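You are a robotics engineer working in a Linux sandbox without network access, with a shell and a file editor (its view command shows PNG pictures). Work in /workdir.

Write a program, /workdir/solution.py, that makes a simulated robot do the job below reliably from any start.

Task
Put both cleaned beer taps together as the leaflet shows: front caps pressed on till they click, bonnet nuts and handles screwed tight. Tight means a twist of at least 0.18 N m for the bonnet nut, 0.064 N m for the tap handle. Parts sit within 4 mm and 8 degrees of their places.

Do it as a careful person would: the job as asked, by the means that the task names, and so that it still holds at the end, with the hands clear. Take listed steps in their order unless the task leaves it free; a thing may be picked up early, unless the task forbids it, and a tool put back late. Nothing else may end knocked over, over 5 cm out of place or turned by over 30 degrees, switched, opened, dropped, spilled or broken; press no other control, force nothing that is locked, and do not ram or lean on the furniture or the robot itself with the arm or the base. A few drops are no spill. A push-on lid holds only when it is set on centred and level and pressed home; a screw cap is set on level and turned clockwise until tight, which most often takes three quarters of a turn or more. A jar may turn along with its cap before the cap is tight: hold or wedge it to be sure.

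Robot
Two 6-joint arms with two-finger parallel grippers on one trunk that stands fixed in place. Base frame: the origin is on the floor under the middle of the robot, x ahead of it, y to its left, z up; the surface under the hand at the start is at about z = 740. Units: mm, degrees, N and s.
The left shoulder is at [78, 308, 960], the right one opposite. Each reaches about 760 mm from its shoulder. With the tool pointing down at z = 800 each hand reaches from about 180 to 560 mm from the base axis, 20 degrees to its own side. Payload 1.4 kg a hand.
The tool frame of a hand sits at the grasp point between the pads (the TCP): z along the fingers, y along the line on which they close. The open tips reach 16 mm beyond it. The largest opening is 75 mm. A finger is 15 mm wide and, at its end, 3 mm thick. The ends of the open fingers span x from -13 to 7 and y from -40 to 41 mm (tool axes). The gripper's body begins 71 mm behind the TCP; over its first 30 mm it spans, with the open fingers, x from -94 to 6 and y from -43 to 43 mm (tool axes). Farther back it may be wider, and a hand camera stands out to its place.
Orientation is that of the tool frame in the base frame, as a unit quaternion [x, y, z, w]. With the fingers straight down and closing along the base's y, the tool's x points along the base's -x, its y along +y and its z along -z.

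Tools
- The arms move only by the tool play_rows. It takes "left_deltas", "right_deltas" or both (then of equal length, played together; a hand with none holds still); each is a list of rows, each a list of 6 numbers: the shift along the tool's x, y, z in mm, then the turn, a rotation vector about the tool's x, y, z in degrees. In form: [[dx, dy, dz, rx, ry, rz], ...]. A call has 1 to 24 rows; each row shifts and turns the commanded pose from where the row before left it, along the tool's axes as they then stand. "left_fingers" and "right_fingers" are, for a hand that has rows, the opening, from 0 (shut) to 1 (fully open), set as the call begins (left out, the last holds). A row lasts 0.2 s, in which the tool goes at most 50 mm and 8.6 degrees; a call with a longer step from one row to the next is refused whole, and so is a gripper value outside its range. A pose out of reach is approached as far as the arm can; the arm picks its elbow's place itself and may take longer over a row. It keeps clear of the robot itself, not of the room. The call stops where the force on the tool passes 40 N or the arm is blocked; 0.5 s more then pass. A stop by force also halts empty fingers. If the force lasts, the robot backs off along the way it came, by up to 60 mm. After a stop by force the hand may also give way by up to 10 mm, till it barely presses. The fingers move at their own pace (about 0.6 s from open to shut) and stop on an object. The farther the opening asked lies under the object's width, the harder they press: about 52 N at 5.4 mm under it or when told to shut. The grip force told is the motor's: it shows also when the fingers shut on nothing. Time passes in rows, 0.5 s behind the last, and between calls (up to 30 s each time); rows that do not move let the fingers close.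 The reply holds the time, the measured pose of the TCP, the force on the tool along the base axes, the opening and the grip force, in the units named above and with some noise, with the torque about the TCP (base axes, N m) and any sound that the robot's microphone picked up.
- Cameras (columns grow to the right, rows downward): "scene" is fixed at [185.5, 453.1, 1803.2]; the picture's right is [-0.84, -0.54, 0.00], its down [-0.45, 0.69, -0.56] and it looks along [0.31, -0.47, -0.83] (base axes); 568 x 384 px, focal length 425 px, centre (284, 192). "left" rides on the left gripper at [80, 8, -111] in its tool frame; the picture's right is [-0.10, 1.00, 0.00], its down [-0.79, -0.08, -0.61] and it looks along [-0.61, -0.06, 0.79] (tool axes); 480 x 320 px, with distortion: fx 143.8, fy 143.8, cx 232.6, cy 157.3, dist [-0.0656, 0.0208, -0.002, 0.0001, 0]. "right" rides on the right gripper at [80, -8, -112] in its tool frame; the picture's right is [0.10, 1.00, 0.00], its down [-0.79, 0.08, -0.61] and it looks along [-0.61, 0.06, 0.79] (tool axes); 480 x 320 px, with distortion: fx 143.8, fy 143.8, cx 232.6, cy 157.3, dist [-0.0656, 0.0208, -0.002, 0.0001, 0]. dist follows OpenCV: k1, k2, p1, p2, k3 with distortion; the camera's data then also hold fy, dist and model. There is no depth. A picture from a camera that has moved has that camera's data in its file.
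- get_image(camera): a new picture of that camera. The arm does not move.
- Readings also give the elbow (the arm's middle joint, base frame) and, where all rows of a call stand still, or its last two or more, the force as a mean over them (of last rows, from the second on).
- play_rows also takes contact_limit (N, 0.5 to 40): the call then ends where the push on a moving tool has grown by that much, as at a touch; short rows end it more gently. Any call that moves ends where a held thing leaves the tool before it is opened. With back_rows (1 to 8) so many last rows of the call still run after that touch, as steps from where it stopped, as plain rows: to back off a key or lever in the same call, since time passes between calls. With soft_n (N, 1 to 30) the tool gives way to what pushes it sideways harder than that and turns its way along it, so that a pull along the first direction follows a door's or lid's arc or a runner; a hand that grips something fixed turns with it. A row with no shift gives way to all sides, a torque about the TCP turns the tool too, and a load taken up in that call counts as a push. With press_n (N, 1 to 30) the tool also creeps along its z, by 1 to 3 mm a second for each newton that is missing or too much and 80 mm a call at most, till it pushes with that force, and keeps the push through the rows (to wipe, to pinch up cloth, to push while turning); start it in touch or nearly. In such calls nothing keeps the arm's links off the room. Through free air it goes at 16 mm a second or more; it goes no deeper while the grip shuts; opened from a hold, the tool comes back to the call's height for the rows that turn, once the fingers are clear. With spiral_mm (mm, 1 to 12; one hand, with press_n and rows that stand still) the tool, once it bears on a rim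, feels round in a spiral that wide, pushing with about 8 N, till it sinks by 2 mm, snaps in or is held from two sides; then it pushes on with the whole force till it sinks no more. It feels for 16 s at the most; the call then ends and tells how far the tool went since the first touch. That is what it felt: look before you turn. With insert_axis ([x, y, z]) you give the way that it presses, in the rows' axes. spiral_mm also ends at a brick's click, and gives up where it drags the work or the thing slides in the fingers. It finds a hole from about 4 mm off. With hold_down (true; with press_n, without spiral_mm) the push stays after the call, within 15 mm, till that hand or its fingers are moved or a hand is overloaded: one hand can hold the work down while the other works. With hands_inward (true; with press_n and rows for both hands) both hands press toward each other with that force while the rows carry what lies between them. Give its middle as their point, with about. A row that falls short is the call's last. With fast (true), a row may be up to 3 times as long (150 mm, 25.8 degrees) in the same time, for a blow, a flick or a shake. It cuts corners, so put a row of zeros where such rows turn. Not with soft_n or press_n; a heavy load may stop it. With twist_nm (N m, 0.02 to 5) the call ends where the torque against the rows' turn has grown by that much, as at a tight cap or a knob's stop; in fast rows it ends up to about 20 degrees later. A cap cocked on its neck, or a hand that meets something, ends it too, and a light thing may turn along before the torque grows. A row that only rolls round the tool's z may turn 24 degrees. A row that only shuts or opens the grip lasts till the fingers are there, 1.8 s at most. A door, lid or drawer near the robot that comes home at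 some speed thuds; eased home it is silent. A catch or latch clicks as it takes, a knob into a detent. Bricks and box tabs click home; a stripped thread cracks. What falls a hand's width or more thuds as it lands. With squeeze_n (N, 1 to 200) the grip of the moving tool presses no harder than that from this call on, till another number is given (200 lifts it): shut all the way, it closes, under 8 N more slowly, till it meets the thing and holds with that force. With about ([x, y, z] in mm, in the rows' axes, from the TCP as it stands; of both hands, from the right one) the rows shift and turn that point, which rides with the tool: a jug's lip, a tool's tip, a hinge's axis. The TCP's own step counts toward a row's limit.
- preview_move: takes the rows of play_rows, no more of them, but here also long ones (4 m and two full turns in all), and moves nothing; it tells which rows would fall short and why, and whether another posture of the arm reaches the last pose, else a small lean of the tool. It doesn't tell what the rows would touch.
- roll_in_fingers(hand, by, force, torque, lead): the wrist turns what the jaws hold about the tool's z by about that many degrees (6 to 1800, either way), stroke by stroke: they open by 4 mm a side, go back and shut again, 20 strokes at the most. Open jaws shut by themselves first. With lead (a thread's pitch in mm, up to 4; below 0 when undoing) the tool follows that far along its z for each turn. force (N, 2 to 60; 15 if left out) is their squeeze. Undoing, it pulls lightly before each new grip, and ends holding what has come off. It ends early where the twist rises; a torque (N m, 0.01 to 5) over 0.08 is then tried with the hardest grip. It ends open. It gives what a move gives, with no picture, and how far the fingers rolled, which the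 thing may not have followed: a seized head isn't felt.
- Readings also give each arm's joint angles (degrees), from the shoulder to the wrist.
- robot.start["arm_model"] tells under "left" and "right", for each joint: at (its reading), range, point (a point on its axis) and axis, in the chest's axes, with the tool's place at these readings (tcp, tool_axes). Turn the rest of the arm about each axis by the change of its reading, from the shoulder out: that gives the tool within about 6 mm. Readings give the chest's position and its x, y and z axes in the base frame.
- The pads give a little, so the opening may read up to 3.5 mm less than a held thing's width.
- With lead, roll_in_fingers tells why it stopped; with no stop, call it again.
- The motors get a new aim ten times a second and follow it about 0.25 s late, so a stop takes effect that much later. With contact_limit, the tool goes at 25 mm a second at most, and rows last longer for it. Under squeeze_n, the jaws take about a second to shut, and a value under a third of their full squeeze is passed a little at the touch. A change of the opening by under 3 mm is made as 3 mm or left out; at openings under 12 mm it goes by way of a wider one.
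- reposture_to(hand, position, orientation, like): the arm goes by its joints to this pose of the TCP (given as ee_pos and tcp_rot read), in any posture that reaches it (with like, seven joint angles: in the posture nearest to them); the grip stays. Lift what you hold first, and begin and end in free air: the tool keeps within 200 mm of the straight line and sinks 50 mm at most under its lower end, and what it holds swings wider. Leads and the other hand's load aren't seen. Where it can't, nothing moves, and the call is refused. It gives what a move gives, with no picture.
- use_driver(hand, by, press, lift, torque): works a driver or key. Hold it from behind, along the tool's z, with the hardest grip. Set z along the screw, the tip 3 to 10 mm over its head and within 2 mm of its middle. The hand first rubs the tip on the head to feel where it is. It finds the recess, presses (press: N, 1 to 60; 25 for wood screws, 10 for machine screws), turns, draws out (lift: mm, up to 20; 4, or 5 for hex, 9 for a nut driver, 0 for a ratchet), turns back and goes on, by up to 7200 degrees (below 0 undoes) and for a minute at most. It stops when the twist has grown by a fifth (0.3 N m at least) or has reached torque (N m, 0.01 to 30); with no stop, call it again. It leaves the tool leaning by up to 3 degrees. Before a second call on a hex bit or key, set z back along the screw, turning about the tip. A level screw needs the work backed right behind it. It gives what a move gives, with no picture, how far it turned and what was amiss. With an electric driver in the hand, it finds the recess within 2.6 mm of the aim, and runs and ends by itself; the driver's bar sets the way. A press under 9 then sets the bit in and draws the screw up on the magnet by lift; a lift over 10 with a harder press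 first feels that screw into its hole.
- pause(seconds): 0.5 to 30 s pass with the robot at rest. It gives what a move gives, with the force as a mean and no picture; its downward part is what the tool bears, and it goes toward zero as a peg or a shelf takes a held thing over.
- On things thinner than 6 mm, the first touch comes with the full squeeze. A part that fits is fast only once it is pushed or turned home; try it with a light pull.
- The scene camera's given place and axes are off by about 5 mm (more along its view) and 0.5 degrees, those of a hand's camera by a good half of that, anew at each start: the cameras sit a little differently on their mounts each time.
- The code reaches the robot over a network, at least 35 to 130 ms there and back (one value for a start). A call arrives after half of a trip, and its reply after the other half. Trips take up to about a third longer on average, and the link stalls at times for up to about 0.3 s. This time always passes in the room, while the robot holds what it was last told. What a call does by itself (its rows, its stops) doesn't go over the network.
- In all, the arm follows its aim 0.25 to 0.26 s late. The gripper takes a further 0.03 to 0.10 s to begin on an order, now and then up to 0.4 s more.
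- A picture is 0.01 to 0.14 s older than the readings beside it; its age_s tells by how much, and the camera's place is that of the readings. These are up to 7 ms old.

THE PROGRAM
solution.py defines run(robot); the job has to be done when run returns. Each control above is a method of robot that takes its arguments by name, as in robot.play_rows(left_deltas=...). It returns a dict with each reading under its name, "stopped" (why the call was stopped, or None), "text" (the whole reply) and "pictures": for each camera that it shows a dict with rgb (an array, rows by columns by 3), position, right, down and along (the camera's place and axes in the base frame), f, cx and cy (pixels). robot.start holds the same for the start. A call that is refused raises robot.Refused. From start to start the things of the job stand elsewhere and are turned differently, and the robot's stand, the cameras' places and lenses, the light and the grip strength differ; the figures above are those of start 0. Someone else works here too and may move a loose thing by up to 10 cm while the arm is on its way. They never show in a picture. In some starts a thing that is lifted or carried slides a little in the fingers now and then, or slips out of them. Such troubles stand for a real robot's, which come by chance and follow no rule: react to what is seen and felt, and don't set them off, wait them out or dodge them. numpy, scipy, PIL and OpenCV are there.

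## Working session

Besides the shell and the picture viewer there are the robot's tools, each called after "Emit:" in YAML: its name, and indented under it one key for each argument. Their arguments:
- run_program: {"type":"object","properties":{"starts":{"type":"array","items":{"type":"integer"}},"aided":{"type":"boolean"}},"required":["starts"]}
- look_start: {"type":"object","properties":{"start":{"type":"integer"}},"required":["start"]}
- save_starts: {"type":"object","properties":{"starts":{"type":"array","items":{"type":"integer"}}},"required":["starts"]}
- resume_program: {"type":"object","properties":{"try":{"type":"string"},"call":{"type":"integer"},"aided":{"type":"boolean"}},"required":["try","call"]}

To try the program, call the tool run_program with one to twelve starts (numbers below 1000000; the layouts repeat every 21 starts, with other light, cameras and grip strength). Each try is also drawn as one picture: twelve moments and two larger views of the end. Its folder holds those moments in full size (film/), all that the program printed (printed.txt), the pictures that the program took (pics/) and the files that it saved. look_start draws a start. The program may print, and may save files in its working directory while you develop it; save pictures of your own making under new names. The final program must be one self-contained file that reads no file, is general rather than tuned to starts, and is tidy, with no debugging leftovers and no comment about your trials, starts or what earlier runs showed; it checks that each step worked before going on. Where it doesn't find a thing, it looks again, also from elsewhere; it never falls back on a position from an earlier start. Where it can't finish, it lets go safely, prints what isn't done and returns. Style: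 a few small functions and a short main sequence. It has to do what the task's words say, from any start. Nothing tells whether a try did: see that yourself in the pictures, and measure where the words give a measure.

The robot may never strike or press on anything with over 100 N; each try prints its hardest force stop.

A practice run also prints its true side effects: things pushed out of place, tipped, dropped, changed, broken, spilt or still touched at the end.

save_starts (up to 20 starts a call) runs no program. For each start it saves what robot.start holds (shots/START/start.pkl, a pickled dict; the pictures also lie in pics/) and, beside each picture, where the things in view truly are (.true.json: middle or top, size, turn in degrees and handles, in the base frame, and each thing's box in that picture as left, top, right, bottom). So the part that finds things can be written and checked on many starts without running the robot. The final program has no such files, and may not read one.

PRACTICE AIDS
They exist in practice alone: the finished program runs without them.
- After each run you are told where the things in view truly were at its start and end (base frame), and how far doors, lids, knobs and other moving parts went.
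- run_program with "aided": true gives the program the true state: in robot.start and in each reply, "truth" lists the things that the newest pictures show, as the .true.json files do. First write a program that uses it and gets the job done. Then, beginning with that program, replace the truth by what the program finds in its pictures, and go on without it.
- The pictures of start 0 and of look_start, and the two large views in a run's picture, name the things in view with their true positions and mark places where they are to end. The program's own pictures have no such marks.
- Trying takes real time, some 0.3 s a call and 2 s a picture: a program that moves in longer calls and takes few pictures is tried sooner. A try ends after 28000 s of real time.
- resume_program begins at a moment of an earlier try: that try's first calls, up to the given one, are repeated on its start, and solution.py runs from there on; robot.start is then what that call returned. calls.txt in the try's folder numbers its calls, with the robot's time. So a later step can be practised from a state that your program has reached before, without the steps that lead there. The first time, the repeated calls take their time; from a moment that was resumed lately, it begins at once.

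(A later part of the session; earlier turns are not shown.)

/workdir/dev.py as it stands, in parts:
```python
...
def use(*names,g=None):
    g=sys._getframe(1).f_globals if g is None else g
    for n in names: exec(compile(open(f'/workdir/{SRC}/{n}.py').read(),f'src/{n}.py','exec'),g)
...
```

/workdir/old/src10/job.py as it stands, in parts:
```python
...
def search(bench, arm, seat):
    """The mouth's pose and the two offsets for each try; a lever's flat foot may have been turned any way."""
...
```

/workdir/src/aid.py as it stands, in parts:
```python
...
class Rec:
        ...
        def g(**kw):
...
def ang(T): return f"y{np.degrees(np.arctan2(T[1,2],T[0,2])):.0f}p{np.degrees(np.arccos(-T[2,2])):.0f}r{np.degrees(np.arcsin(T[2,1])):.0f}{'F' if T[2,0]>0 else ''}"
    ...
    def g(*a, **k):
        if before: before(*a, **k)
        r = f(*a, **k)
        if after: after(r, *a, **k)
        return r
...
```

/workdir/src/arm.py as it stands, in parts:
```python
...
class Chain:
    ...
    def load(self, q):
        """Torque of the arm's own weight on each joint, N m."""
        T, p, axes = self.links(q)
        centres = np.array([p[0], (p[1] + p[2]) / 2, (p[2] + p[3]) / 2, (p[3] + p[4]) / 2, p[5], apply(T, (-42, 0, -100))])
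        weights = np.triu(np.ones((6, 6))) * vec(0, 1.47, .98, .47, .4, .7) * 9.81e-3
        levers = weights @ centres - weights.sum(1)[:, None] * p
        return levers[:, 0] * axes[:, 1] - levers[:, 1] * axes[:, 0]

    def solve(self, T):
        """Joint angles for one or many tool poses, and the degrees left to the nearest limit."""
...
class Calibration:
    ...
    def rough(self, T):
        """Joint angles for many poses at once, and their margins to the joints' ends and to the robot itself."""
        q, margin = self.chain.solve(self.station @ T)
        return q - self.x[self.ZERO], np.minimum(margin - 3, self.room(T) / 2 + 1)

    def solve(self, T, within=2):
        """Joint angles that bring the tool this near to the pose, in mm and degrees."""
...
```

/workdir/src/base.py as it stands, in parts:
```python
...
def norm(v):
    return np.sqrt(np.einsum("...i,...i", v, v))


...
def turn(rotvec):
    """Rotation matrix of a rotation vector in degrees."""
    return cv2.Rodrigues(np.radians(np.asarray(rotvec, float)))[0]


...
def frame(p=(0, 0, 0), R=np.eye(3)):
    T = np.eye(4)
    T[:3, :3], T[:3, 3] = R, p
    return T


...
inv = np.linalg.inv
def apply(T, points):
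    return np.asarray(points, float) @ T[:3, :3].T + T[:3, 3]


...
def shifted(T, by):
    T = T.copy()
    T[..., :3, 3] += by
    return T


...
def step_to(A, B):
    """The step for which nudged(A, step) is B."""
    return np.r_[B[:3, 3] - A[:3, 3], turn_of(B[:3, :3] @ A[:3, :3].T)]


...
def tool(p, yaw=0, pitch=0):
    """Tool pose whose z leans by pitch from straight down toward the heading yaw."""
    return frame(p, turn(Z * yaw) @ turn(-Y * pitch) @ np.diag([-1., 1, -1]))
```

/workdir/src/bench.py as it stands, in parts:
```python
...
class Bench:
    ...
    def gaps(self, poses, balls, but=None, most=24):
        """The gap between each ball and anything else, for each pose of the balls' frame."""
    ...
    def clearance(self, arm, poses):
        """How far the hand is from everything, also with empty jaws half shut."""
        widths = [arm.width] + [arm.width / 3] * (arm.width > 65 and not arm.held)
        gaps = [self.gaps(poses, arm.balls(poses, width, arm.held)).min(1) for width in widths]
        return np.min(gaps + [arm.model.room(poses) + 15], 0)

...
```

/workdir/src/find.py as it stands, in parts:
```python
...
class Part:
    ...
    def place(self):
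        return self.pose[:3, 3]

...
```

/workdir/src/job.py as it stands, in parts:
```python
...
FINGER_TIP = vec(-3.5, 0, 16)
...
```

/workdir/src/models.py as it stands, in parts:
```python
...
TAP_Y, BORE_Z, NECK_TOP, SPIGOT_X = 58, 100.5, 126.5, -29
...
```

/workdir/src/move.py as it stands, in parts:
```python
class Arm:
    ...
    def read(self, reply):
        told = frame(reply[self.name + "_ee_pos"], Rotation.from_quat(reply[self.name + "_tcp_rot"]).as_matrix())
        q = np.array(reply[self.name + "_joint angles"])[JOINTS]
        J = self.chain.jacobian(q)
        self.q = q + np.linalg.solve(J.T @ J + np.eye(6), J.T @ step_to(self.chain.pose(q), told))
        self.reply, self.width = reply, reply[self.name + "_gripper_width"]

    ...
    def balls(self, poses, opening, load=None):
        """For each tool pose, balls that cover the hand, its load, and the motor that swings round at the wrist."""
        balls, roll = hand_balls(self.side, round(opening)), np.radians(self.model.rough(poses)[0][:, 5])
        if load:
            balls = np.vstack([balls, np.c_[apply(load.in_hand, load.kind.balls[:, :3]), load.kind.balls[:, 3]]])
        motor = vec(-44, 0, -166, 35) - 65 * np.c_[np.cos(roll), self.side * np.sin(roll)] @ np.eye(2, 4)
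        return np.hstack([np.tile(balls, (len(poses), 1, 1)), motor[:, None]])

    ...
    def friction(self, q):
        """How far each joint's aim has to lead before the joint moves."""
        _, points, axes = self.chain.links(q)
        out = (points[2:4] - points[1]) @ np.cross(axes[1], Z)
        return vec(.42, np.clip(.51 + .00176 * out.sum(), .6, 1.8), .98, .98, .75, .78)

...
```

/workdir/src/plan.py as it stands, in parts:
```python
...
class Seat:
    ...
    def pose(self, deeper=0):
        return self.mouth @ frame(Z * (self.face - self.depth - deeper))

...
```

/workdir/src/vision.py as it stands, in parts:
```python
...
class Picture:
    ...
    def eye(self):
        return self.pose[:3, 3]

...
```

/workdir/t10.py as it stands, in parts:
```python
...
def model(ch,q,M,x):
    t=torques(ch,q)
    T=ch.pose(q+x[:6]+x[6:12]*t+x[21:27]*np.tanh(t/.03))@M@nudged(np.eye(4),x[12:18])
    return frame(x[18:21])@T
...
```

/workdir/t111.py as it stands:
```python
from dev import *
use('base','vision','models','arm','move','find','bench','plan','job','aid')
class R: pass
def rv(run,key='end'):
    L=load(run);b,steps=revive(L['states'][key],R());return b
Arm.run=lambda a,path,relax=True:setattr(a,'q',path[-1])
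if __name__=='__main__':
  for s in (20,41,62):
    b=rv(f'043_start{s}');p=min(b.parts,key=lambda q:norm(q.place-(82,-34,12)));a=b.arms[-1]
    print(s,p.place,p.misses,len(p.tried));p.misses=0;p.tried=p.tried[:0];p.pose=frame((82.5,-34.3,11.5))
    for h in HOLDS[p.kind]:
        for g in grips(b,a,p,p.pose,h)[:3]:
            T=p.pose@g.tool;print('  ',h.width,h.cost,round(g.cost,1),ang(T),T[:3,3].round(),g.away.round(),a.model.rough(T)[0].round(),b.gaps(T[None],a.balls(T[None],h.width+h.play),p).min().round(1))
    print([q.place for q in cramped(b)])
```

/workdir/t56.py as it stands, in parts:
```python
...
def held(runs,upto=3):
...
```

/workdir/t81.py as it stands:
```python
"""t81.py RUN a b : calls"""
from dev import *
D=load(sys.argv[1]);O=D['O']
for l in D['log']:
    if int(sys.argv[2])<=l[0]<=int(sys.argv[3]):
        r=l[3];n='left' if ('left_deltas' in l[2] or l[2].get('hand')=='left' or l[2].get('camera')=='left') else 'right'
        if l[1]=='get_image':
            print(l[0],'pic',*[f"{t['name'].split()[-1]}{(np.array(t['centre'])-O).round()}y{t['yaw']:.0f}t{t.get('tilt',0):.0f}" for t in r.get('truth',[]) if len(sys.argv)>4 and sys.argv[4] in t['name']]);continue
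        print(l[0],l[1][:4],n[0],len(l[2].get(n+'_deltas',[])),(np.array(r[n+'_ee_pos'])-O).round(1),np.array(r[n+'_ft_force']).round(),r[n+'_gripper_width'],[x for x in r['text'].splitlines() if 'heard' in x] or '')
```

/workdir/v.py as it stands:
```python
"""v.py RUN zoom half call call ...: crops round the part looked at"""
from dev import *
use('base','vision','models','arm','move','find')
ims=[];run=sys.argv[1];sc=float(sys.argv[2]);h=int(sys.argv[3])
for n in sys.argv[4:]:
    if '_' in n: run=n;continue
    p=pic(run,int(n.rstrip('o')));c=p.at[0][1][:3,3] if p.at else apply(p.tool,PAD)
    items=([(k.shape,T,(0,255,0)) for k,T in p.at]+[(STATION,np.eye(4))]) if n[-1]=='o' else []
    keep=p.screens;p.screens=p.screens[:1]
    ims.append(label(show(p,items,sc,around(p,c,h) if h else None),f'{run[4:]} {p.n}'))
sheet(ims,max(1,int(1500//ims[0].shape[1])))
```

View /workdir/runs/044_start188/pics/000_scene.png

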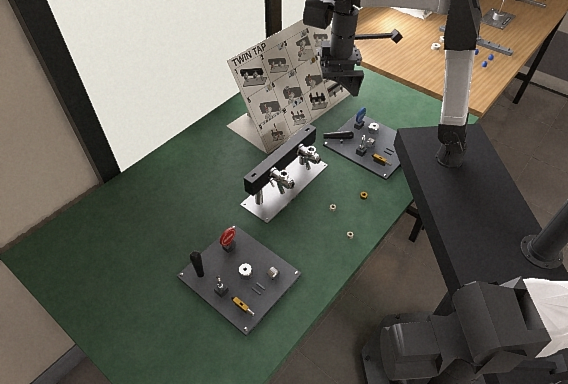

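```bash
cd /workdir; sed -n '/#10 put/,/#11/p' runs/044_start146/dev.txt | cut -c1-230 | head -30; echo; sed -n '/#14 put/,+8p' runs/044_start146/dev.txt | cut -c1-230;  echo; sed -n '/#10 put/,/#11/p' runs/044_start188/dev.txt | cut -c1-230 | head -24; echo;  sed -n '/#10 put/,/#11/p' runs/044_start83/dev.txt | cut -c1-230 | head; echo;  sed -n '/#10 put/,/#11/p' runs/044_start230/dev.txt | cut -c1-230 | head -20
```

```text
1078 1816s #10 put_on right piston
1078 1816s   plan inf None
1078 1816s TROUBLE the jaws could not get at the piston 0.77 [-0.7 -0.3 0.4]
1087 1834s   inspect piston sure [-129.3 -238.9 27.4] [-1.00 -0.00 0.02] 0.71 T[-129 -240 27]y-90t0
1087 1834s   plan inf None
1087 1834s TROUBLE the jaws could not get at the piston 0.71 [-0.0 0.3 -0.4]
1095 1847s   inspect piston sure [-129.0 -238.8 25.9] [-1.00 -0.00 -0.00] 0.73 T[-129 -240 27]y-90t0
1095 1847s   plan inf None
1095 1847s TROUBLE the jaws could not get at the piston 0.71 [-0.0 -0.0 -0.1]
1103 1861s   inspect piston sure [-128.8 -238.8 25.3] [-1.00 -0.00 -0.00] 0.75 T[-129 -240 27]y-90t0
1103 1861s   plan inf None
1103 1861s TROUBLE the jaws could not get at the piston 0.74 [0.0 0.0 -0.1]
1111 1875s   inspect piston sure [-129.0 -238.7 25.8] [-1.00 -0.00 0.00] 0.74 T[-129 -240 27]y-90t0
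1111 1875s   plan inf None
1111 1875s TROUBLE the jaws could not get at the piston 0.74 [0.1 0.0 -0.2]
1119 1888s   inspect piston sure [-128.7 -238.9 25.7] [-1.00 -0.00 0.00] 0.75 T[-129 -240 27]y-90t0
1119 1888s   plan inf None
1119 1888s TROUBLE the jaws could not get at the piston 0.74 [0.1 0.0 -0.2]
1127 1902s   inspect piston sure [-129.2 -239.4 26.7] [-1.00 -0.00 0.00] 0.72 T[-129 -240 27]y-90t0
1127 1902s   plan 49.7 right w11 y165p16r4F DETOUR [-205 60 6][-0.0 -1.0 0.0]
1139 1922s   grasp 10.2 [-114.5 -240.5 27.0]
1141 1925s   picked [-129.0 -239.6 26.7] T[-126 -239 58]y-90t3 Gerr [-0.8 0.0 0.1 -0.0 0.9 -0.0]
1151 1948s   put down y-92p14r0F [-205 60 6] [-0.0 -1.0 0.0]
1158 1961s   inspect piston sure [-205.1 61.6 6.8] [0.01 -1.00 0.03] 0.61 T[-206 63 5]y0t0
1158 1961s   plan 6.6 right w11 y87p38r-3
1170 1975s   grasp 9.8 [-204.8 51.2 12.0]
1173 1978s   picked [-204.7 61.7 7.0] T[-207 64 35]y0t2 Gerr [0.2 0.0 -0.1 -0.0 0.3 -0.0]
1188 1997s   aim [-0.5 -0.5 -1.0 -0.3 -0.0 -0.1] 0.38 [-58.6 -58.5 98.7] T[-59 -59 98]y-89t10 y-0p50r-0
1191 2010s   in [-0.8 -0.0 0.4]
1194 2014s #11 g right piston

1308 2206s #14 put_on right ball washer
1308 2206s   plan 54.7 right w16 y131p15r5F DETOUR [-205 120 6][0.0 0.0 1.0]
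1319 2226s   grasp 18.4 [82.2 -37.0 16.0]
1321 2228s   picked [79.4 -35.2 12.8] Tbrass collar[82 -34 43]y18t5 Gerr [-0.1 0.0 1.6 -0.0 0.1 -0.0]
1321 2228s TROUBLE no clear way 0.62 [0.9 -0.2 -0.1]
1324 2236s TROUBLE no clear way 0.62 [0.9 -0.2 -0.1]
1327 2245s TROUBLE no clear way 0.62 [0.9 -0.2 -0.1]
1330 2253s TROUBLE no clear way 0.62 [0.9 -0.2 -0.1]
1333 2262s TROUBLE no clear way 0.62 [0.9 -0.2 -0.1]

1071 1647s #10 put_on right piston
1071 1647s   plan inf None
1071 1647s TROUBLE the jaws could not get at the piston 0.69 [-0.1 -0.0 0.2]
1080 1663s   inspect piston sure [-129.1 -239.0 26.1] [-1.00 0.01 -0.02] 0.70 T[-129 -240 27]y-90t0
1080 1663s   plan 51.8 right w11 y162p20r6F DETOUR [-205 0 6][-0.0 -1.0 0.0]
1089 1679s   grasp 10.1 [-114.2 -239.8 26.6]
1091 1681s   picked [-129.0 -239.2 26.1] T[-126 -239 59]y-91t5 Gerr [-0.4 0.0 -0.1 -0.0 0.1 0.0]
1101 1703s   put down y-91p20r0F [-205 0 6] [-0.0 -1.0 0.0]
1109 1718s   inspect piston sure [-204.1 -0.5 5.5] [-0.00 -1.00 0.01] 0.56 T[-206 -1 5]y-1t0
1109 1718s   plan 8.7 right w11 y83p30r-4
1123 1734s   grasp 9.8 [-205.8 -10.7 11.7]
1126 1736s   picked [-205.3 -0.3 5.8] T[-204 1 36]y0t2 Gerr [-0.4 0.0 0.1 -0.0 -0.7 0.0]
1140 1754s   aim [-0.9 -0.0 -0.3 0.1 0.5 0.3] 0.46 [-59.0 -58.1 99.6] T[-59 -58 100]y-89t9 y0p39r0
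1142 1765s    out from [-53.5 -59.6 98.6]
1175 1801s   aim [-2.8 0.0 -1.2 0.2 1.2 0.5] 0.41 [-61.0 -58.2 100.5] T[-62 -59 100]y-90t8 y0p38r0
1179 1815s   in [-0.2 -0.5 -0.4]
1182 1819s #11 g right piston

956 1764s #10 put_on right piston
956 1764s   plan 46.5 right w11 y-178p11r-0F DETOUR [-205 60 6][-0.0 -1.0 0.0]
967 1784s   grasp 10.0 [-114.4 -240.0 27.3]
969 1786s   picked [-129.3 -240.2 27.4] T[-126 -240 59]y-90t0 Gerr [-0.0 0.0 -0.3 0.0 0.4 0.0]
979 1808s   put down y-93p9r1F [-205 60 6] [-0.0 -1.0 0.0]
986 1820s   inspect piston sure [-204.7 61.7 7.2] [-0.03 -1.00 0.03] 0.56 T[-206 63 5]y-2t0
986 1820s   plan 6.3 right w11 y84p38r-3
997 1834s   grasp 9.8 [-205.1 50.9 11.5]
1000 1837s   picked [-205.5 61.6 6.8] T[-205 65 36]y-2t2 Gerr [-0.1 0.0 0.8 -0.0 -0.8 -0.0]
1010 1851s   aim [-0.9 0.1 -0.3 0.3 0.6 0.1] 0.32 [-59.1 -57.9 99.7] T[-58 -58 99]y-89t10 y0p49r0

916 1475s #10 put_on right piston
916 1475s   plan 50.8 right w11 y-169p13r-2F DETOUR [-205 60 6][-0.0 -1.0 0.0]
927 1495s   grasp 10.1 [-114.5 -239.3 27.3]
929 1498s   picked [-129.3 -239.8 27.8] T[-126 -240 59]y-91t0 Gerr [-0.1 0.0 0.3 0.0 -0.1 -0.0]
931 1511s    ! play_rows stopped in row 5 (right hand): the held thing left the tool; the commanded pose is now the measured one stopped in row 5 (right hand): the held thing left the tool; the commanded pose is now the measured o
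932 1511s TROUBLE stopped in row 5 (right hand): the held thing left the tool; the commanded pose is now the measured one 0.47 [7.3 -1.3 -1.4]
979 1618s survey badge[12 -340 48]0.64 badge[13 260 48]0.60 lever[-60 -240 48]0.50 handle[32 -251 21]0.64 collar[-157 -106 6]0.64 nut[-112 -348 21]0.53 cap[-64 -324 23]0.48 piston[-206 55 5]0.49 washer[-115 -15 6]0.55
985 1646s   inspect piston sure [-205.7 54.4 6.5] [0.32 -0.95 -0.01] 0.62 T[-206 55 5]y18t0
985 1646s   plan 7.7 right w11 y100p31r-5
998 1660s   grasp 9.9 [-202.0 45.8 12.8]
1000 1662s   picked [-206.0 54.1 6.2] T[-204 57 36]y18t5 Gerr [1.0 0.0 0.1 -0.0 0.0 0.0]
1012 1678s   aim [-1.5 0.1 -0.0 0.2 0.3 -0.4] 0.45 [-59.6 -57.7 99.8] T[-61 -58 100]y-90t9 y-0p40r0
1015 1690s   in [-2.6 0.7 -0.2]
1018 1695s #11 g right piston
```

```bash
cd /workdir; sed -n 1,40p runs/044_start104/dev.txt | cut -c1-200; echo; sed -n '/#8 put/,/#9/p' runs/044_start188/dev.txt | cut -c1-260 | head -24; echo; sed -n '/#8 put/,/#9/p' runs/044_start125/dev.txt | cut -c1-200 | head -24
```

```text
41 81s survey badge[13 260 48]0.65 badge[12 -340 48]0.65 handle[12 359 58]0.71 lever[-60 -240 49]0.59 piston[-130 360 28]0.53 piston[-130 -240 29]0.58 lever[-61 359 48]0.51 handle[33 -252 22]0.72 nut[
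41 81s cramped brass collar[83 -35 12]
48 115s   inspect brass collar sure [82.9 -33.4 12.2] [0.01 -0.00 1.00] 0.52 T[82 -34 12]y20t0
62 139s   grasp 18.7 [84.4 -32.8 15.8]
65 142s   picked [82.9 -33.4 12.2] T[84 -32 42]y20t0 Gerr [1.5 0.0 0.9 0.0 0.4 -0.0]
76 177s   put down y-88p5r-0F [-160 120 6] [0.0 0.0 1.0]
76 177s #0 put_on left piston
76 177s   plan 6.7 left w11 y5p59r9
85 196s TROUBLE the piston is not where it was 0.15 [-0.0 -0.2 -0.0]
96 210s   inspect piston sure [-129.9 360.5 27.4] [-1.00 -0.00 -0.01] 0.46 T[-130 361 27]y-90t0
96 210s   plan 15.3 left w7 y5p51r6
112 230s   grasp 7.4 [-156.3 359.9 27.8]
115 232s   picked [-129.8 360.4 27.8] T[-130 359 55]y-90t1 Gerr [-0.3 0.0 0.8 -0.0 -0.8 0.0]
129 248s   aim [-0.3 -0.2 -0.5 -0.1 0.3 0.2] 0.29 [-58.4 57.7 99.3] T[-59 58 99]y-91t11 y0p59r-0
131 259s    out from [-53.3 59.4 98.2]
164 296s   aim [-0.1 0.3 -1.3 0.3 0.2 0.4] 0.31 [-58.2 58.2 99.9] T[-59 58 99]y-91t11 y0p59r0
168 310s    out from [-42.6 59.8 101.0]
176 319s   aim [-1.0 0.4 0.3 -0.1 0.2 0.0] 0.25 [-59.1 58.4 98.6] T[-60 59 98]y-91t11 y-0p59r-0
178 330s    out from [-52.9 58.5 98.9]
193 346s   aim [-1.6 0.3 -0.7 0.1 0.3 0.5] 0.29 [-59.8 57.1 99.1] T[-61 57 100]y-91t11 y0p59r0
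195 357s    out from [-53.0 58.1 97.8]
228 394s   aim [0.4 -0.1 -1.3 -0.1 -0.1 0.4] 0.29 [-57.7 58.7 98.3] T[-59 59 99]y-92t12 y0p59r0
232 407s    out from [-43.0 59.5 99.7]
265 445s   aim [-2.5 0.7 -2.6 0.5 0.6 -0.2] 0.36 [-60.6 58.8 100.4] T[-61 59 100]y-92t11 y0p59r0
269 458s    out from [-42.6 59.3 100.3]
281 472s   aim [-0.1 0.5 0.1 0.1 0.1 -0.2] 0.26 [-58.2 58.5 96.8] T[-59 58 96]y-92t12 y-0p59r0
283 483s   NOT IN [-21.7 1.2 -1.5]
283 483s TROUBLE the piston does not go on 0.34 [-0.1 -0.0 1.0]
285 484s    out from [-53.2 58.1 99.5]
289 494s    OFF [1.8 -0.2 0.8] tilt 8 0.31
291 496s    OFF [1.4 0.2 1.2] tilt 8 0.29
295 502s   put down y-45p49r0 [-205 -60 6] [-0.7 0.7 0.0]
295 502s   plan 59.9 right w11 y-161p19r-6F DETOUR [-160 60 6][-0.0 -1.0 0.0]
306 525s   grasp 10.1 [-114.3 -239.0 28.0]
308 527s   picked [-129.8 -240.0 29.3] T[-127 -221 19]y-61t76 Gerr [0.9 0.0 -0.2 0.0 0.3 -0.0]
310 539s TROUBLE the piston has slipped out 0.55 [-0.3 0.5 -0.0]
357 635s survey handle[12 360 57]0.70 badge[13 -340 48]0.67 badge[13 260 48]0.58 lever[-60 360 47]0.56 handle[32 -252 22]0.73 nut[-35 -351 22]0.64 cap[-129 250 24]0.51 nut[-71 288 22]0.55 collar[-157 
363 673s   inspect piston sure [-203.3 -60.7 4.0] [-0.74 0.67 0.07] 0.50 T[-206 -60 5]y-134t0
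363 673s   plan 13.4 left w7 y-41p46r1
381 703s   grasp 7.4 [-222.8 -43.8 13.9]

830 1302s #8 put_on left tap handle
830 1302s   plan 8.6 right w20 y60p55r0
845 1323s TROUBLE the arm fell short 0.81 [0.0 -0.0 0.1]
856 1337s   inspect tap handle sure [12.2 360.2 57.4] [0.00 -0.00 1.00] 0.77 T[12 360 57]y-90t0
856 1337s   plan 13.2 right w20 y60p55r0
869 1351s TROUBLE the arm fell short 0.80 [-0.2 0.1 -0.0]
880 1363s   inspect tap handle sure [12.5 360.4 57.1] [0.00 -0.01 1.00] 0.78 T[12 360 57]y-90t0
880 1363s   plan 17.4 right w22 y60p60r0
897 1382s   grasp 23.1 [12.4 361.0 56.1]
900 1386s   picked [12.4 360.4 57.6] T[11 357 78]y-90t1 Gerr [-1.0 0.0 -1.3 0.0 -0.3 -0.0]
911 1398s   aim [-0.0 -0.7 -0.4 -0.5 0.6 0.0] 0.77 [-4.8 50.7 213.7] T[-6 50 214]y-100t10 y50p67r0
913 1408s   in [2.2 1.2 -0.4]
917 1412s   check T[0 58 205]y-101t0 0.65 [0.5 -0.6 0.0]
917 1412s #9 screw left tap handle

769 1452s #8 put_on left tap handle
769 1452s   plan 8.5 right w20 y50p59r-0
792 1487s   grasp 19.6 [11.0 358.1 30.6]
795 1490s   picked [12.7 360.5 57.5] T[11 356 75]y-86t3 Gerr [-7.4 0.0 -2.5 -0.0 -0.2 -0.0]
797 1494s    OFF [1.4 2.2 -0.4] tilt 6 0.76
800 1497s    OFF [1.5 1.9 0.6] tilt 6 0.64
807 1505s    OFF [0.5 2.2 0.6] tilt 6 0.76
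811 1510s    OFF [0.7 1.9 0.0] tilt 6 0.75
811 1510s   aim [-0.4 0.1 -0.5 -0.3 0.3 0.4] 0.75 [-5.4 51.4 213.6] T[-7 52 213]y-87t14 y51p67r0
813 1521s   in [-2.1 -2.8 0.2]
816 1525s    ! play_rows None heard: thud, thud
823 1537s TROUBLE the tap handle does not sit at its place 0.05 [0.8 -0.5 -4.4]
867 1637s survey badge[12 -340 48]0.56 badge[12 260 47]0.54 piston[-130 -242 28]0.62 lever[-60 -240 48]0.34 handle[-126 -69 17]0.57 handle[33 -252 22]0.55 nut[-35 -352 22]0.51 washer[-115 -15 6]0.50 c
873 1678s   inspect tap handle sure [-126.5 -69.1 17.8] [0.70 0.70 -0.12] 0.56 T[-126 -69 16]y-38t97
873 1678s   plan 9.7 right w20 y-84p35r-27F
883 1694s   grasp 19.2 [-138.9 -83.7 20.3]
886 1698s   picked [-126.1 -69.0 18.0] T[-124 -69 45]y-39t96 Gerr [0.7 0.0 0.2 -0.0 -0.3 -0.0]
889 1706s    OFF [2.5 8.8 21.0] tilt -1 0.52
892 1710s    OFF [-0.2 5.6 5.1] tilt -1 0.58
898 1718s    OFF [-0.2 4.7 5.8] tilt -2 0.49
902 1722s    OFF [1.3 4.2 5.7] tilt -3 0.52
902 1722s   aim [-0.3 0.3 0.0 0.4 -0.4 -0.8] 0.52 [-6.0 51.1 214.0] T[-6 58 212]y-56t6 y49p83r0
904 1734s    out from [3.8 61.8 212.1]
907 1737s    OFF [1.7 3.7 5.7] tilt -1 0.52
```

```bash
cd /workdir; cat > t121.py <<'E'
import glob,re,collections,numpy as np
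W=collections.defaultdict(list);I=collections.defaultdict(lambda:[0,0]);C=collections.Counter()
for f in sorted(glob.glob('runs/0[34]*/dev.txt')):
    if f[5:8]<'036':continue
    L=open(f).read().splitlines();step='';s=int(f.split('start')[1].split('/')[0]);last=None
    for i,l in enumerate(L):
        m=re.match(r'\d+ \d+s #\d+ \w+ (\w+) (.*)',l)
        if m: step=m[2]
        if 'cramped' in l:
            for k,p in re.findall(r'(\w+)\[([^]]*)\]',l): C[s%21,k,tuple(int(round(int(x),-1)) for x in p.split()[:2])]+=1
        m=re.search(r'plan [\d.]+ (\w+) w([\d.]+)',l)
        if m: w=m[2];arm=m[1]
        if '  grasp' in l and step and i+1<len(L) and 'picked' in L[i+1]:
            o=re.search(r' T([a-z ]*)\[',L[i+1]);W[step,w,o and o[1]].append(float(l.split()[3]))
        m=re.search(r'  aim .* y(-?\d+)p(\d+)r',l)
        if m and step in('piston','front cap'):
            nx=next((x for x in L[i+1:] if re.search(r'  in |out from|NOT IN|TROUBLE|aim',x)),'')
            k=step,s%21==20,arm,int(m[2])//8*8;I[k][1]+=1;I[k][0]+='  in ' in nx
for k in sorted(W,key=str): print(k,len(W[k]),np.percentile(W[k],[0,50,100]).round(1))
for k in sorted(I): print(k,I[k])
print(C)
E
python3 t121.py
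```

```text
('ball lever', '8', '') 91 [5.  6.7 6.9]
('ball washer', '16', '') 77 [14.  14.4 14.6]
('ball washer', '16', 'brass collar') 2 [14.5 16.4 18.4]
('beer badge', '49.6', '') 29 [47.9 48.3 48.6]
('bonnet nut', '32.5', '') 60 [31.  31.5 32. ]
('brass collar', '20', '') 38 [18.2 18.6 19. ]
('front cap', '26.5', '') 75 [23.7 25.8 26.1]
('piston', '11', '') 83 [ 9.6 10.  10.8]
('piston', '68', '') 5 [66.7 66.7 66.8]
('piston', '7', '') 7 [7.4 7.4 7.6]
('tap handle', '18', '') 1 [17.6 17.6 17.6]
('tap handle', '20', '') 36 [18.2 19.6 21.6]
('tap handle', '22', '') 2 [23.1 23.2 23.2]
('water badge', '49.6', '') 33 [47.8 48.1 48.6]
('front cap', False, 'left', 16) [1, 1]
('front cap', False, 'left', 24) [4, 4]
('front cap', False, 'left', 32) [5, 6]
('front cap', False, 'left', 40) [20, 29]
('front cap', False, 'right', 24) [4, 4]
('front cap', False, 'right', 32) [7, 7]
('front cap', False, 'right', 40) [13, 19]
('front cap', False, 'right', 48) [1, 1]
('front cap', True, 'left', 48) [1, 5]
('front cap', True, 'right', 32) [2, 21]
('front cap', True, 'right', 40) [4, 8]
('piston', False, 'left', 32) [2, 2]
('piston', False, 'left', 40) [8, 8]
('piston', False, 'left', 48) [16, 22]
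('piston', False, 'right', 32) [1, 1]
('piston', False, 'right', 40) [15, 25]
('piston', False, 'right', 48) [14, 23]
('piston', True, 'left', 56) [2, 31]
('piston', True, 'left', 64) [3, 7]
('piston', True, 'right', 32) [2, 4]
('piston', True, 'right', 40) [2, 2]
('piston', True, 'right', 48) [4, 4]
Counter({(20, 'collar', (80, -40)): 17, (3, 'washer', (10, 90)): 11, (3, 'washer', (40, 80)): 9, (20, 'collar', (80, -30)): 6, (3, 'washer', (30, 80)): 4, (20, 'cap', (-70, -280)): 4, (3, 'washer', (40, 90)): 3, (19, 'washer', (-30, 10)): 3, (3, 'washer', (20, 90)): 3, (3, 'cap', (100, -40)): 3, (9, 'washer', (50, -190)): 2, (4, 'collar', (140, 30)): 2, (3, 'washer', (90, -70)): 1, (3, 'washer', (80, -80)): 1, (3, 'cap', (60, -350)): 1, (3, 'washer', (30, 90)): 1, (3, 'nut', (100, -20)): 1, (3, 'cap', (90, -30)): 1, (3, 'washer', (0, 110)): 1, (3, 'washer', (-20, 190)): 1, (3, 'washer', (20, 100)): 1})
```

```bash
cd /workdir; cat > t122.py <<'E'
from t111 import *
b=rv('044_start146');a=b.arms[-1];print(a.held.kind.name,a.pose[:3,3].round(),ang(a.pose),a.q.round(),a.width,a.exit)
print([(p.kind.name,p.place.round()) for p in b.parts if not p.fitted])
T=a.pose[None];B=a.balls(T,a.width,a.held);g=b.gaps(T,B)[0]
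for i in np.argsort(g)[:5]: print(g[i].round(1),B[0,i].round(),apply(a.pose,B[0,i,:3]).round())
for d in [(0,0,1),(-1,0,0),(1,0,0),(0,1,0),(0,-1,0),-a.pose[:3,2]]:
    P=np.array([shifted(a.pose,np.array(d)*k) for k in (10,20,40,60,90,130,160)]);print(np.round(d,1),b.clearance(a,P).round(),a.model.rough(P)[1].round())
E
export OMP_NUM_THREADS=1; python3 t122.py; python3 t81.py 044_start104 300 310 piston | cut -c1-200
```

```text
ball washer [ 89. -37.  59.] y128p14r6F [-23.  61.  58.  66.  77.  48.] 18.4 None
[('beer badge', array([ 12., 260.,  48.])), ('water badge', array([  12., -340.,   49.])), ('tap handle', array([  32., -252.,   23.])), ('ball washer', array([-115.,  -15.,    6.])), ('bonnet nut', array([ -35., -352.,   22.])), ('ball washer', array([ 79., -35.,  13.]))]
6.9 [ -4. -33. -80.  12.] [ 89. -83. 132.]
7.9 [ -2. -20. -57.  12.] [ 90. -66. 111.]
8.2 [  2. -14. -22.   6.] [ 84. -52.  79.]
8.2 [  3. -12. -10.   4.] [ 82. -48.  68.]
8.9 [ -1. -16. -37.   9.] [ 88. -58.  93.]
[0 0 1] [ 7.  3.  3.  3.  3. 24. 24.] [ 14.  13.  12.  10.   4.  -8. -20.]
[-1  0  0] [ -3. -12. -22. -21. -25. -21. -24.] [16. 19. 23. 27. 31. 37. 41.]
[1 0 0] [  3.  -6. -24. -35. -35. -42. -42.] [11.  8. -3. -9. -9. -9. -9.]
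[0 1 0] [7. 7. 7. 7. 1. 7. 7.] [13. 12.  9.  6. -2. -9. -9.]
[ 0 -1  0] [  6.   3.  -3.  -5.  -3. -21. -28.] [15. 16. 17. 18. 20. 21. 21.]
[ 0.2 -0.2  1. ] [ 8.  6. 10. 13. 17. 24. 24.] [ 13.  13.  11.   9.   1. -17. -20.]
300 pic piston[-280. -319.    5.]y-179t0 piston[-353. -500.   27.]y-135t0
301 play r 7 [-344.  -511.9   62.1] [-2.  1. -1.] 21.8 
302 pic piston[-280. -319.    5.]y-179t0 piston[-353. -500.   27.]y-135t0
303 play r 6 [-344.7 -513.7   41.1] [-1.  1. -0.] 21.8 
304 pic piston[-280. -319.    5.]y-179t0 piston[-353. -500.   27.]y-135t0
305 play r 3 [-342.8 -514.1   36.5] [-0. -1. -0.] 21.8 
306 play r 1 [-342.9 -514.    36.8] [0. 0. 0.] 10.1 
307 pic piston[-280. -319.    5.]y-179t0 piston[-354. -499.   28.]y-135t2
308 play r 7 [-339.5 -515.4   68.2] [ 2. -1. -0.] 2.7 
309 play r 24 [-152.6 -248.9   54.5] [-1.  1.  1.] 2.7 
310 play r 4 [-152.  -250.1   51.7] [-2. -2.  0.] 2.7 
```

```bash
cd /workdir; cat > t123.py <<'E'
from t111 import *
def qq(a,r): a.read(r);return a.q
for run,n,side,ts in (('044_start167',210,-1,1),('044_start167',222,-1,1),('044_start209',120,-1,1),('044_start83',1038,-1,-1),('044_start474',80,-1,1)):
    D=load(run);L={l[0]:l for l in D['log']};b=rv(run,11 if ts<0 else 1);a=b.arms[side]
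    ps=[i for i in range(n-14,n+1) if i in L and L[i][1]=='get_image'][-2:]
    fin=lambda x: tool((x, ts * TAP_Y, BORE_Z - 10), 0, 40) @ frame(-FINGER_TIP)
    q0=qq(a,L[ps[0]-1][3]);T=L[ps[0]][3]['pic'][2];q1=qq(a,L[ps[1]-1][3]);q2=qq(a,L[ps[1]+1][3])
    M=a.model.tool(q0)@inv(T)
    print(run,apply(T,FINGER_TIP).round(1),'want',(a.model.solve(M@fin(-50))-q0).round(2),'err',(q1-a.model.solve(M@fin(-50))).round(2),'| want',(a.model.solve(M@fin(-22))-q1).round(2),'err',(q2-a.model.solve(M@fin(-22))).round(2),a.friction(q0))
print(np.array([step_to(a.model.tool(q0),a.model.tool(q0+e)) for e in np.eye(6)]).round(1))
E
export OMP_NUM_THREADS=1; python3 t123.py; sed -n '/#2 put/,/#3/p' runs/044_start230/dev.txt | cut -c1-130;  sed -n '/#0 put/,/#1 /p' runs/044_start146/dev.txt | cut -c1-130 | head -40
```

```text
044_start167 [-76.7  59.2  91.6] want [-4.02  2.02 -2.68 -1.19 -1.46 -4.34] err [ 0.04 -0.04 -0.43 -0.28 -0.04 -0.28] | want [-3.81  2.13 -2.41 -1.4  -1.28 -3.98] err [ 0.83 -0.89  0.01  0.68 -1.51 -0.4 ] [0.42 1.24 0.98 0.98 0.75 0.78]
044_start167 [-76.6  59.   91.6] want [-3.99  2.06 -2.7  -1.21 -1.46 -4.47] err [-0.04  0.04 -0.25 -0.63  0.02 -0.21] | want [-3.73  2.06 -2.59 -1.05 -1.35 -4.04] err [ 0.84 -0.39 -0.32  0.88 -1.53 -0.2 ] [0.42 1.24 0.98 0.98 0.75 0.78]
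044_start209 [-75.3  58.4  91.2] want [-3.71  1.99 -2.72 -0.92 -1.19 -3.67] err [ 0.03  0.04 -0.65 -0.36 -0.03 -0.36] | want [-3.81  2.02 -2.17 -1.28 -1.32 -3.91] err [ 0.78 -0.62 -0.27  0.91 -1.53 -0.36] [0.42 1.24 0.98 0.98 0.75 0.78]
044_start83 [-76.1 -58.1  92.3] want [-4.98  3.06 -2.57 -3.01 -2.54 -5.21] err [ 0.17 -0.18 -0.39 -0.21  0.08 -0.14] | want [-4.6   3.47 -3.01 -1.96 -2.1  -4.4 ] err [ 0.86 -1.07 -0.41  2.06 -1.53 -0.31] [0.42 0.89 0.98 0.98 0.75 0.78]
044_start474 [-75.8  58.1  90.1] want [-2.55  3.4  -5.8   1.58 -1.43 -2.34] err [ 0.11 -0.26  0.15  0.23  0.06  0.15] | want [-2.56  4.17 -6.71  1.35 -1.32 -2.49] err [ 0.83 -0.84 -0.34  4.33 -1.08 -0.11] [0.42 1.4  0.98 0.98 0.75 0.78]
[[-5.4  6.3 -0.  -0.  -0.   1. ]
 [-1.4 -1.6 -7.9 -0.7  0.7 -0. ]
 [-4.1 -4.4 -5.3 -0.7  0.7 -0. ]
 [-2.6 -2.8 -1.5 -0.7  0.7 -0. ]
 [ 1.7 -2.3  0.8 -0.6 -0.6 -0.5]
 [ 0.   0.8  0.   0.6 -0.  -0.8]]
282 502s #2 put_on left front cap
289 513s   inspect front cap sure [-128.3 250.3 24.0] [-1.00 0.09 0.01] 0.48 T[-128 251 23]y-96t90
289 513s   plan 7.0 right w26.5 y8p41r11
303 532s   grasp 25.3 [-133.3 250.0 25.1]
305 534s   picked [-128.2 250.3 24.3] T[-128 251 55]y-96t90 Gerr [0.1 0.0 -0.1 0.0 0.0 0.0]
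312 541s   aim [-0.4 0.4 0.6 -0.1 0.9 0.5] 0.65 [-42.9 58.3 103.0] T[-44 59 103]y-88t85 y1p36r-0
314 552s    out from [-37.2 57.8 99.8]
324 561s   aim [-0.8 0.2 0.3 0.7 0.1 -0.1] 0.58 [-43.3 58.2 104.0] T[-44 59 103]y-89t85 y1p36r1
326 572s    out from [-36.6 57.4 100.5]
335 580s   aim [-1.1 0.3 0.5 0.3 0.7 0.3] 0.59 [-43.6 58.2 101.3] T[-44 59 101]y-88t85 y1p35r0
337 591s    out from [-37.9 59.1 95.8]
346 600s   aim [-0.5 -0.6 -0.2 0.6 1.0 -0.3] 0.66 [-43.0 56.4 102.1] T[-44 57 102]y-89t85 y1p35r1
348 610s    out from [-36.7 57.3 99.9]
363 625s   aim [0.1 0.5 0.2 0.8 1.4 0.3] 0.62 [-42.3 59.4 102.7] T[-43 60 103]y-88t85 y2p35r1
365 635s    out from [-37.4 58.8 95.6]
376 646s   aim [-0.9 0.1 -0.2 0.4 0.7 0.2] 0.56 [-43.3 58.0 105.1] T[-44 59 105]y-89t85 y1p35r0
378 657s    out from [-37.3 58.6 100.0]
387 665s   aim [0.3 0.3 0.2 0.2 0.4 0.3] 0.61 [-42.2 58.3 99.5] T[-43 59 99]y-89t86 y0p36r0
389 676s   NOT IN [-4.6 0.4 -4.2]
389 676s TROUBLE the front cap does not go on 0.61 [-0.1 0.3 -0.1]
392 678s    out from [-38.6 59.1 96.0]
401 696s   put down y90p40r-1 [-160 120 13] [-0.0 -1.0 0.0]
408 708s   inspect front cap sure [-159.4 123.4 14.0] [-0.00 -1.00 -0.01] 0.49 T[-159 124 13]y0t90
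408 708s   plan 4.5 right w26.5 y86p45r-4
420 722s   grasp 25.5 [-160.0 117.5 14.5]
423 724s   picked [-159.4 123.4 13.9] T[-159 125 43]y2t90 Gerr [-0.3 0.0 1.2 0.0 1.0 0.0]
430 734s   aim [-0.6 -0.3 -0.5 -0.1 0.4 -0.1] 0.68 [-43.1 57.8 101.7] T[-44 58 102]y-89t88 y-0p43r-0
432 745s   in [0.6 0.1 -1.2]
436 751s    ! play_rows None heard: snap
443 758s   check T[-32 59 100]y-90t90 0.53 [-0.1 -0.2 -0.1]
443 758s #3 put_on left ball lever
105 242s #0 put_on left piston
105 242s   plan 11.4 left w7 y-2p51r-4
125 292s   grasp 7.4 [-155.6 361.1 28.8]
128 295s   picked [-130.2 360.3 28.0] T[-131 360 55]y-90t0 Gerr [0.2 0.0 0.8 0.0 -1.0 0.0]
151 322s   aim [0.5 0.5 -0.7 0.2 0.2 0.1] 0.41 [-57.6 58.5 99.0] T[-58 58 99]y-89t11 y0p59r0
155 336s    out from [-43.8 59.4 100.8]
187 374s   aim [-1.9 0.8 -1.7 0.2 0.4 0.3] 0.34 [-60.0 58.7 99.7] T[-61 58 100]y-89t11 y0p59r-0
191 388s    out from [-43.7 60.3 100.5]
207 406s   aim [1.3 -0.5 -0.6 -0.0 -0.1 0.2] 0.36 [-56.8 57.4 97.5] T[-57 57 97]y-89t12 y0p59r-0
209 417s    out from [-53.8 59.5 98.2]
235 447s   aim [-0.2 0.3 -1.3 -0.1 0.4 0.4] 0.34 [-58.3 57.1 98.5] T[-59 57 99]y-89t11 y0p59r0
238 459s    out from [-54.1 58.3 98.5]
249 471s   aim [-0.4 0.4 -0.9 0.5 -0.3 0.2] 0.39 [-58.5 59.3 98.7] T[-59 59 99]y-89t12 y0p59r1
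251 482s    out from [-53.4 59.9 98.4]
287 525s   aim [-1.0 0.9 -3.7 0.4 0.3 0.4] 0.41 [-59.1 58.8 99.1] T[-59 58 99]y-89t12 y0p59r0
290 538s    out from [-43.8 59.2 100.7]
309 559s   aim [0.5 0.4 -0.2 0.4 -0.1 0.5] 0.36 [-57.6 58.2 96.4] T[-58 58 95]y-89t12 y1p59r0
311 570s   NOT IN [-22.0 1.8 -0.8]
311 570s TROUBLE the piston does not go on 0.39 [-0.0 -0.3 0.0]
313 572s    out from [-53.4 59.5 100.1]
317 582s    OFF [0.5 0.2 0.2] tilt 7 0.42
319 584s    OFF [0.5 0.3 1.1] tilt 8 0.39
323 590s   put down y45p48r0 [-160 120 6] [-0.7 -0.7 0.0]
332 612s   inspect piston sure [-161.9 121.4 6.2] [-0.76 -0.64 0.04] 0.59 T[-162 121 5]y-50t0
332 612s   plan 7.0 right w11 y47p38r6
343 627s   grasp 9.8 [-169.8 113.6 12.1]
345 629s   picked [-161.5 120.9 6.1] T[-163 122 34]y-49t5 Gerr [-0.5 0.0 0.3 0.0 -0.6 -0.0]
356 641s   aim [-0.2 -0.5 -0.4 0.2 0.6 -0.5] 0.35 [-58.4 57.8 99.6] T[-60 59 100]y-90t9 y0p49r0
359 654s   in [-1.5 -1.4 -0.6]
362 658s #1 g left piston
```

```bash
cd /workdir; python3 t81.py 044_start104 296 312 lever | cut -c1-200; grep -n "survey" runs/044_start104/dev.txt | cut -c1-420; python3 t81.py 044_start230 926 933 piston | cut -c1-200; python3 v.py 044_start104 1.5 0 304 307 2>&1 | tail -3
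```

```text
296 play r 1 [-484.  -691.7  261. ] [0. 0. 0.] 21.8 
297 play l 24 [-211.2  339.2  252.3] [ 1.  0. -2.] 19.5 
298 play l 5 [-227.4  347.3  255.3] [3. 1. 2.] 19.5 
299 play r 18 [-335.  -516.2   94.5] [-2. -0. -1.] 21.8 
300 pic lever[ 120. -125.   48.]y-135t0 lever[-304. -549.   48.]y-135t0
301 play r 7 [-344.  -511.9   62.1] [-2.  1. -1.] 21.8 
302 pic lever[ 120. -125.   48.]y-135t0 lever[-304. -549.   48.]y-135t0
303 play r 6 [-344.7 -513.7   41.1] [-1.  1. -0.] 21.8 
304 pic lever[ 120. -125.   48.]y-135t0 lever[-304. -549.   48.]y-135t0
305 play r 3 [-342.8 -514.1   36.5] [-0. -1. -0.] 21.8 
306 play r 1 [-342.9 -514.    36.8] [0. 0. 0.] 10.1 
307 pic lever[ 120. -125.   48.]y-135t0 lever[-304. -549.   48.]y-135t0
308 play r 7 [-339.5 -515.4   68.2] [ 2. -1. -0.] 2.7 
309 play r 24 [-152.6 -248.9   54.5] [-1.  1.  1.] 2.7 
310 play r 4 [-152.  -250.1   51.7] [-2. -2.  0.] 2.7 
311 repo l 0 [-228.1  347.1  254.1] [-1. -2. -2.] 19.5 
312 repo r 0 [-152.2 -249.5   51.9] [ 3.  1. -0.] 2.7 
1:41 81s survey badge[13 260 48]0.65 badge[12 -340 48]0.65 handle[12 359 58]0.71 lever[-60 -240 49]0.59 piston[-130 360 28]0.53 piston[-130 -240 29]0.58 lever[-61 359 48]0.51 handle[33 -252 22]0.72 nut[-71 289 22]0.56 collar[-157 -106 6]0.68 nut[-35 -351 22]0.58 cap[-128 251 25]0.51 cap[-66 -285 24]0.49 collar[83 -35 12]0.56 washer[-115 -15 6]0.60 washer[-203 31 6]0.59
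37:357 635s survey handle[12 360 57]0.70 badge[13 -340 48]0.67 badge[13 260 48]0.58 lever[-60 360 47]0.56 handle[32 -252 22]0.73 nut[-35 -351 22]0.64 cap[-129 250 24]0.51 nut[-71 288 22]0.55 collar[-157 -106 5]0.63 piston[-129 -216 17]0.57 collar[-154 121 6]0.53 cap[-64 -286 21]0.51 washer[-115 -14 6]0.57 piston[-204 -61 5]0.50 washer[-203 30 6]0.58 lever[88 105 11]0.33
926 play r 3 [-344.1 -513.2   36.6] [-1.  2. -0.] 21.6 
927 play r 1 [-344.  -513.2   36.6] [ 0. -1.  0.] 10.1 
928 pic piston[ -54. -378.   99.]y-135t0 piston[-353. -500.   28.]y-136t0
929 play r 7 [-341.5 -515.    67.8] [ 2. -1. -2.] 10.1 
930 play r 24 [-180.8 -214.1   81.6] [-5. -3. -0.] 9.9 
931 play r 6 [-183.  -216.    47.7] [-0. -0.  1.] 0.0 
932 repo r 0 [-183.1 -216.1   48.1] [-3. -2. -1.] 0.0 
933 repo l 0 [-239.8  334.1  262.5] [-1. -1. -1.] 19.6 
```

View /workdir/pics/a.png

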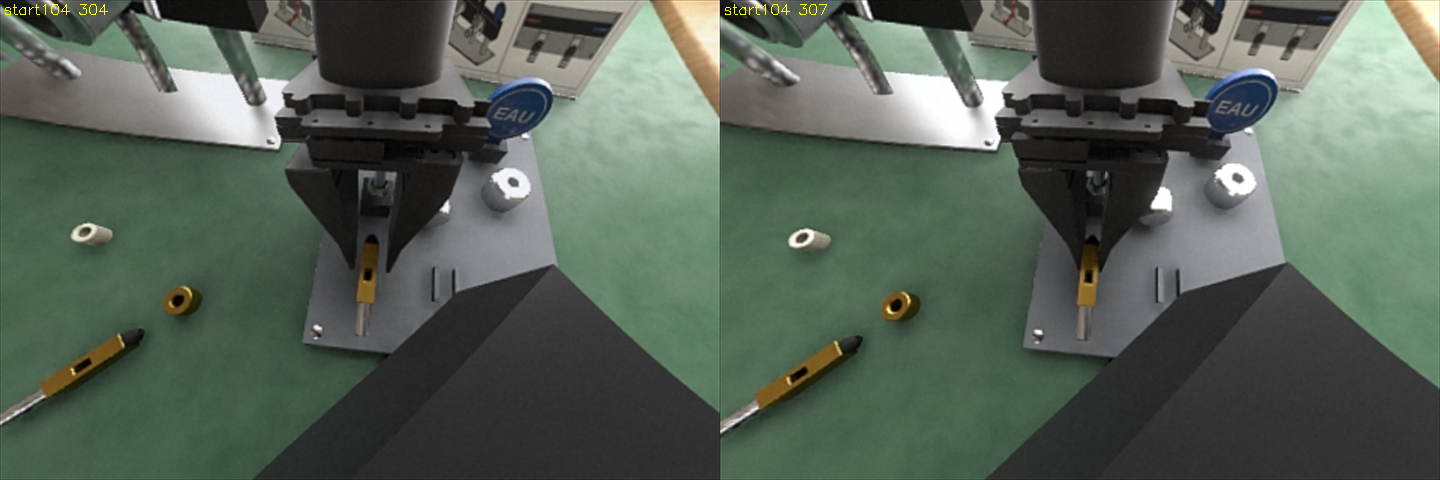

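```bash
cd /workdir; cat > t124.py <<'E'
"""t124.py RUN name : how things of this name truly moved"""
from dev import *
use('base')
run=sys.argv[1];D=load(run);O=D['O'];yaw=D['states'][0].get('yaw',0);seen=[]
for l in D['log']:
    for t in l[3].get('truth',[]):
        if sys.argv[2] in t['name']:
            p=turn(Z*-yaw)@t['centre']-O
            if not any(norm(p-s)<4 for s in seen): seen.append(p);print(l[0],p.round(),round(t.get('tilt',0)),end=' | ')
E
python3 t124.py 044_start104 lever; echo; sed -n 37,84p runs/044_start104/dev.txt | grep -v "aim\|out from\|OFF" | cut -c1-150;  sed -n 84,97p runs/044_start104/dev.txt | cut -c1-150
```

```text
1 [-60. 360.  48.] 0 | 1 [ -60. -240.   48.] 0 | 309 [-167.  127.   37.] 4 | 314 [-164.  129.   34.] 4 | 621 [-140.  170.    7.] 95 | 
357 635s survey handle[12 360 57]0.70 badge[13 -340 48]0.67 badge[13 260 48]0.58 lever[-60 360 47]0.56 handle[32 -252 22]0.73 nut[-35 -351 22]0.64 cap
363 673s   inspect piston sure [-203.3 -60.7 4.0] [-0.74 0.67 0.07] 0.50 T[-206 -60 5]y-134t0
363 673s   plan 13.4 left w7 y-41p46r1
381 703s   grasp 7.4 [-222.8 -43.8 13.9]
383 705s   picked [-203.3 -61.2 6.0] T[-204 -59 35]y-131t14 Gerr [-0.2 0.0 1.7 0.0 -0.2 -0.0]
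604 1013s   NOT IN [-20.4 0.5 -8.2]
604 1013s TROUBLE the piston does not go on 0.29 [0.0 0.1 -0.3]
606 1014s    out from [-51.7 57.5 92.1]
610 1023s    OFF [-0.8 0.1 -3.9] tilt 15 0.28
612 1026s    OFF [-1.7 0.1 -4.6] tilt 16 0.41
616 1031s   put down y0p49r0 [-205 120 6] [-1.0 0.0 0.0]
624 1051s   inspect piston sure [-204.8 119.3 6.1] [-0.98 0.20 -0.02] 0.64 T[-205 120 5]y-101t0
624 1051s   plan 8.7 right w11 y-8p31r2
637 1070s   grasp 9.8 [-215.6 120.6 11.8]
640 1072s   picked [-204.9 118.9 6.1] T[-206 120 36]y-101t0 Gerr [-0.4 0.0 0.9 -0.0 -0.7 -0.0]
652 1085s   aim [-1.0 -0.8 0.0 0.1 -0.1 -0.2] 0.45 [-59.1 57.2 99.7] T[-59 58 99]y-90t10 y0p39r0
654 1096s    out from [-53.5 57.5 100.1]
687 1132s   aim [-2.4 -0.0 -1.2 -0.1 0.5 0.2] 0.45 [-60.5 57.9 100.2] T[-60 59 99]y-90t9 y0p39r0
691 1146s   in [0.1 -1.1 0.0]
694 1150s #1 g left piston
704 1165s TROUBLE the piston is not at its stop 0.71 [0.5 -0.5 0.2]
```

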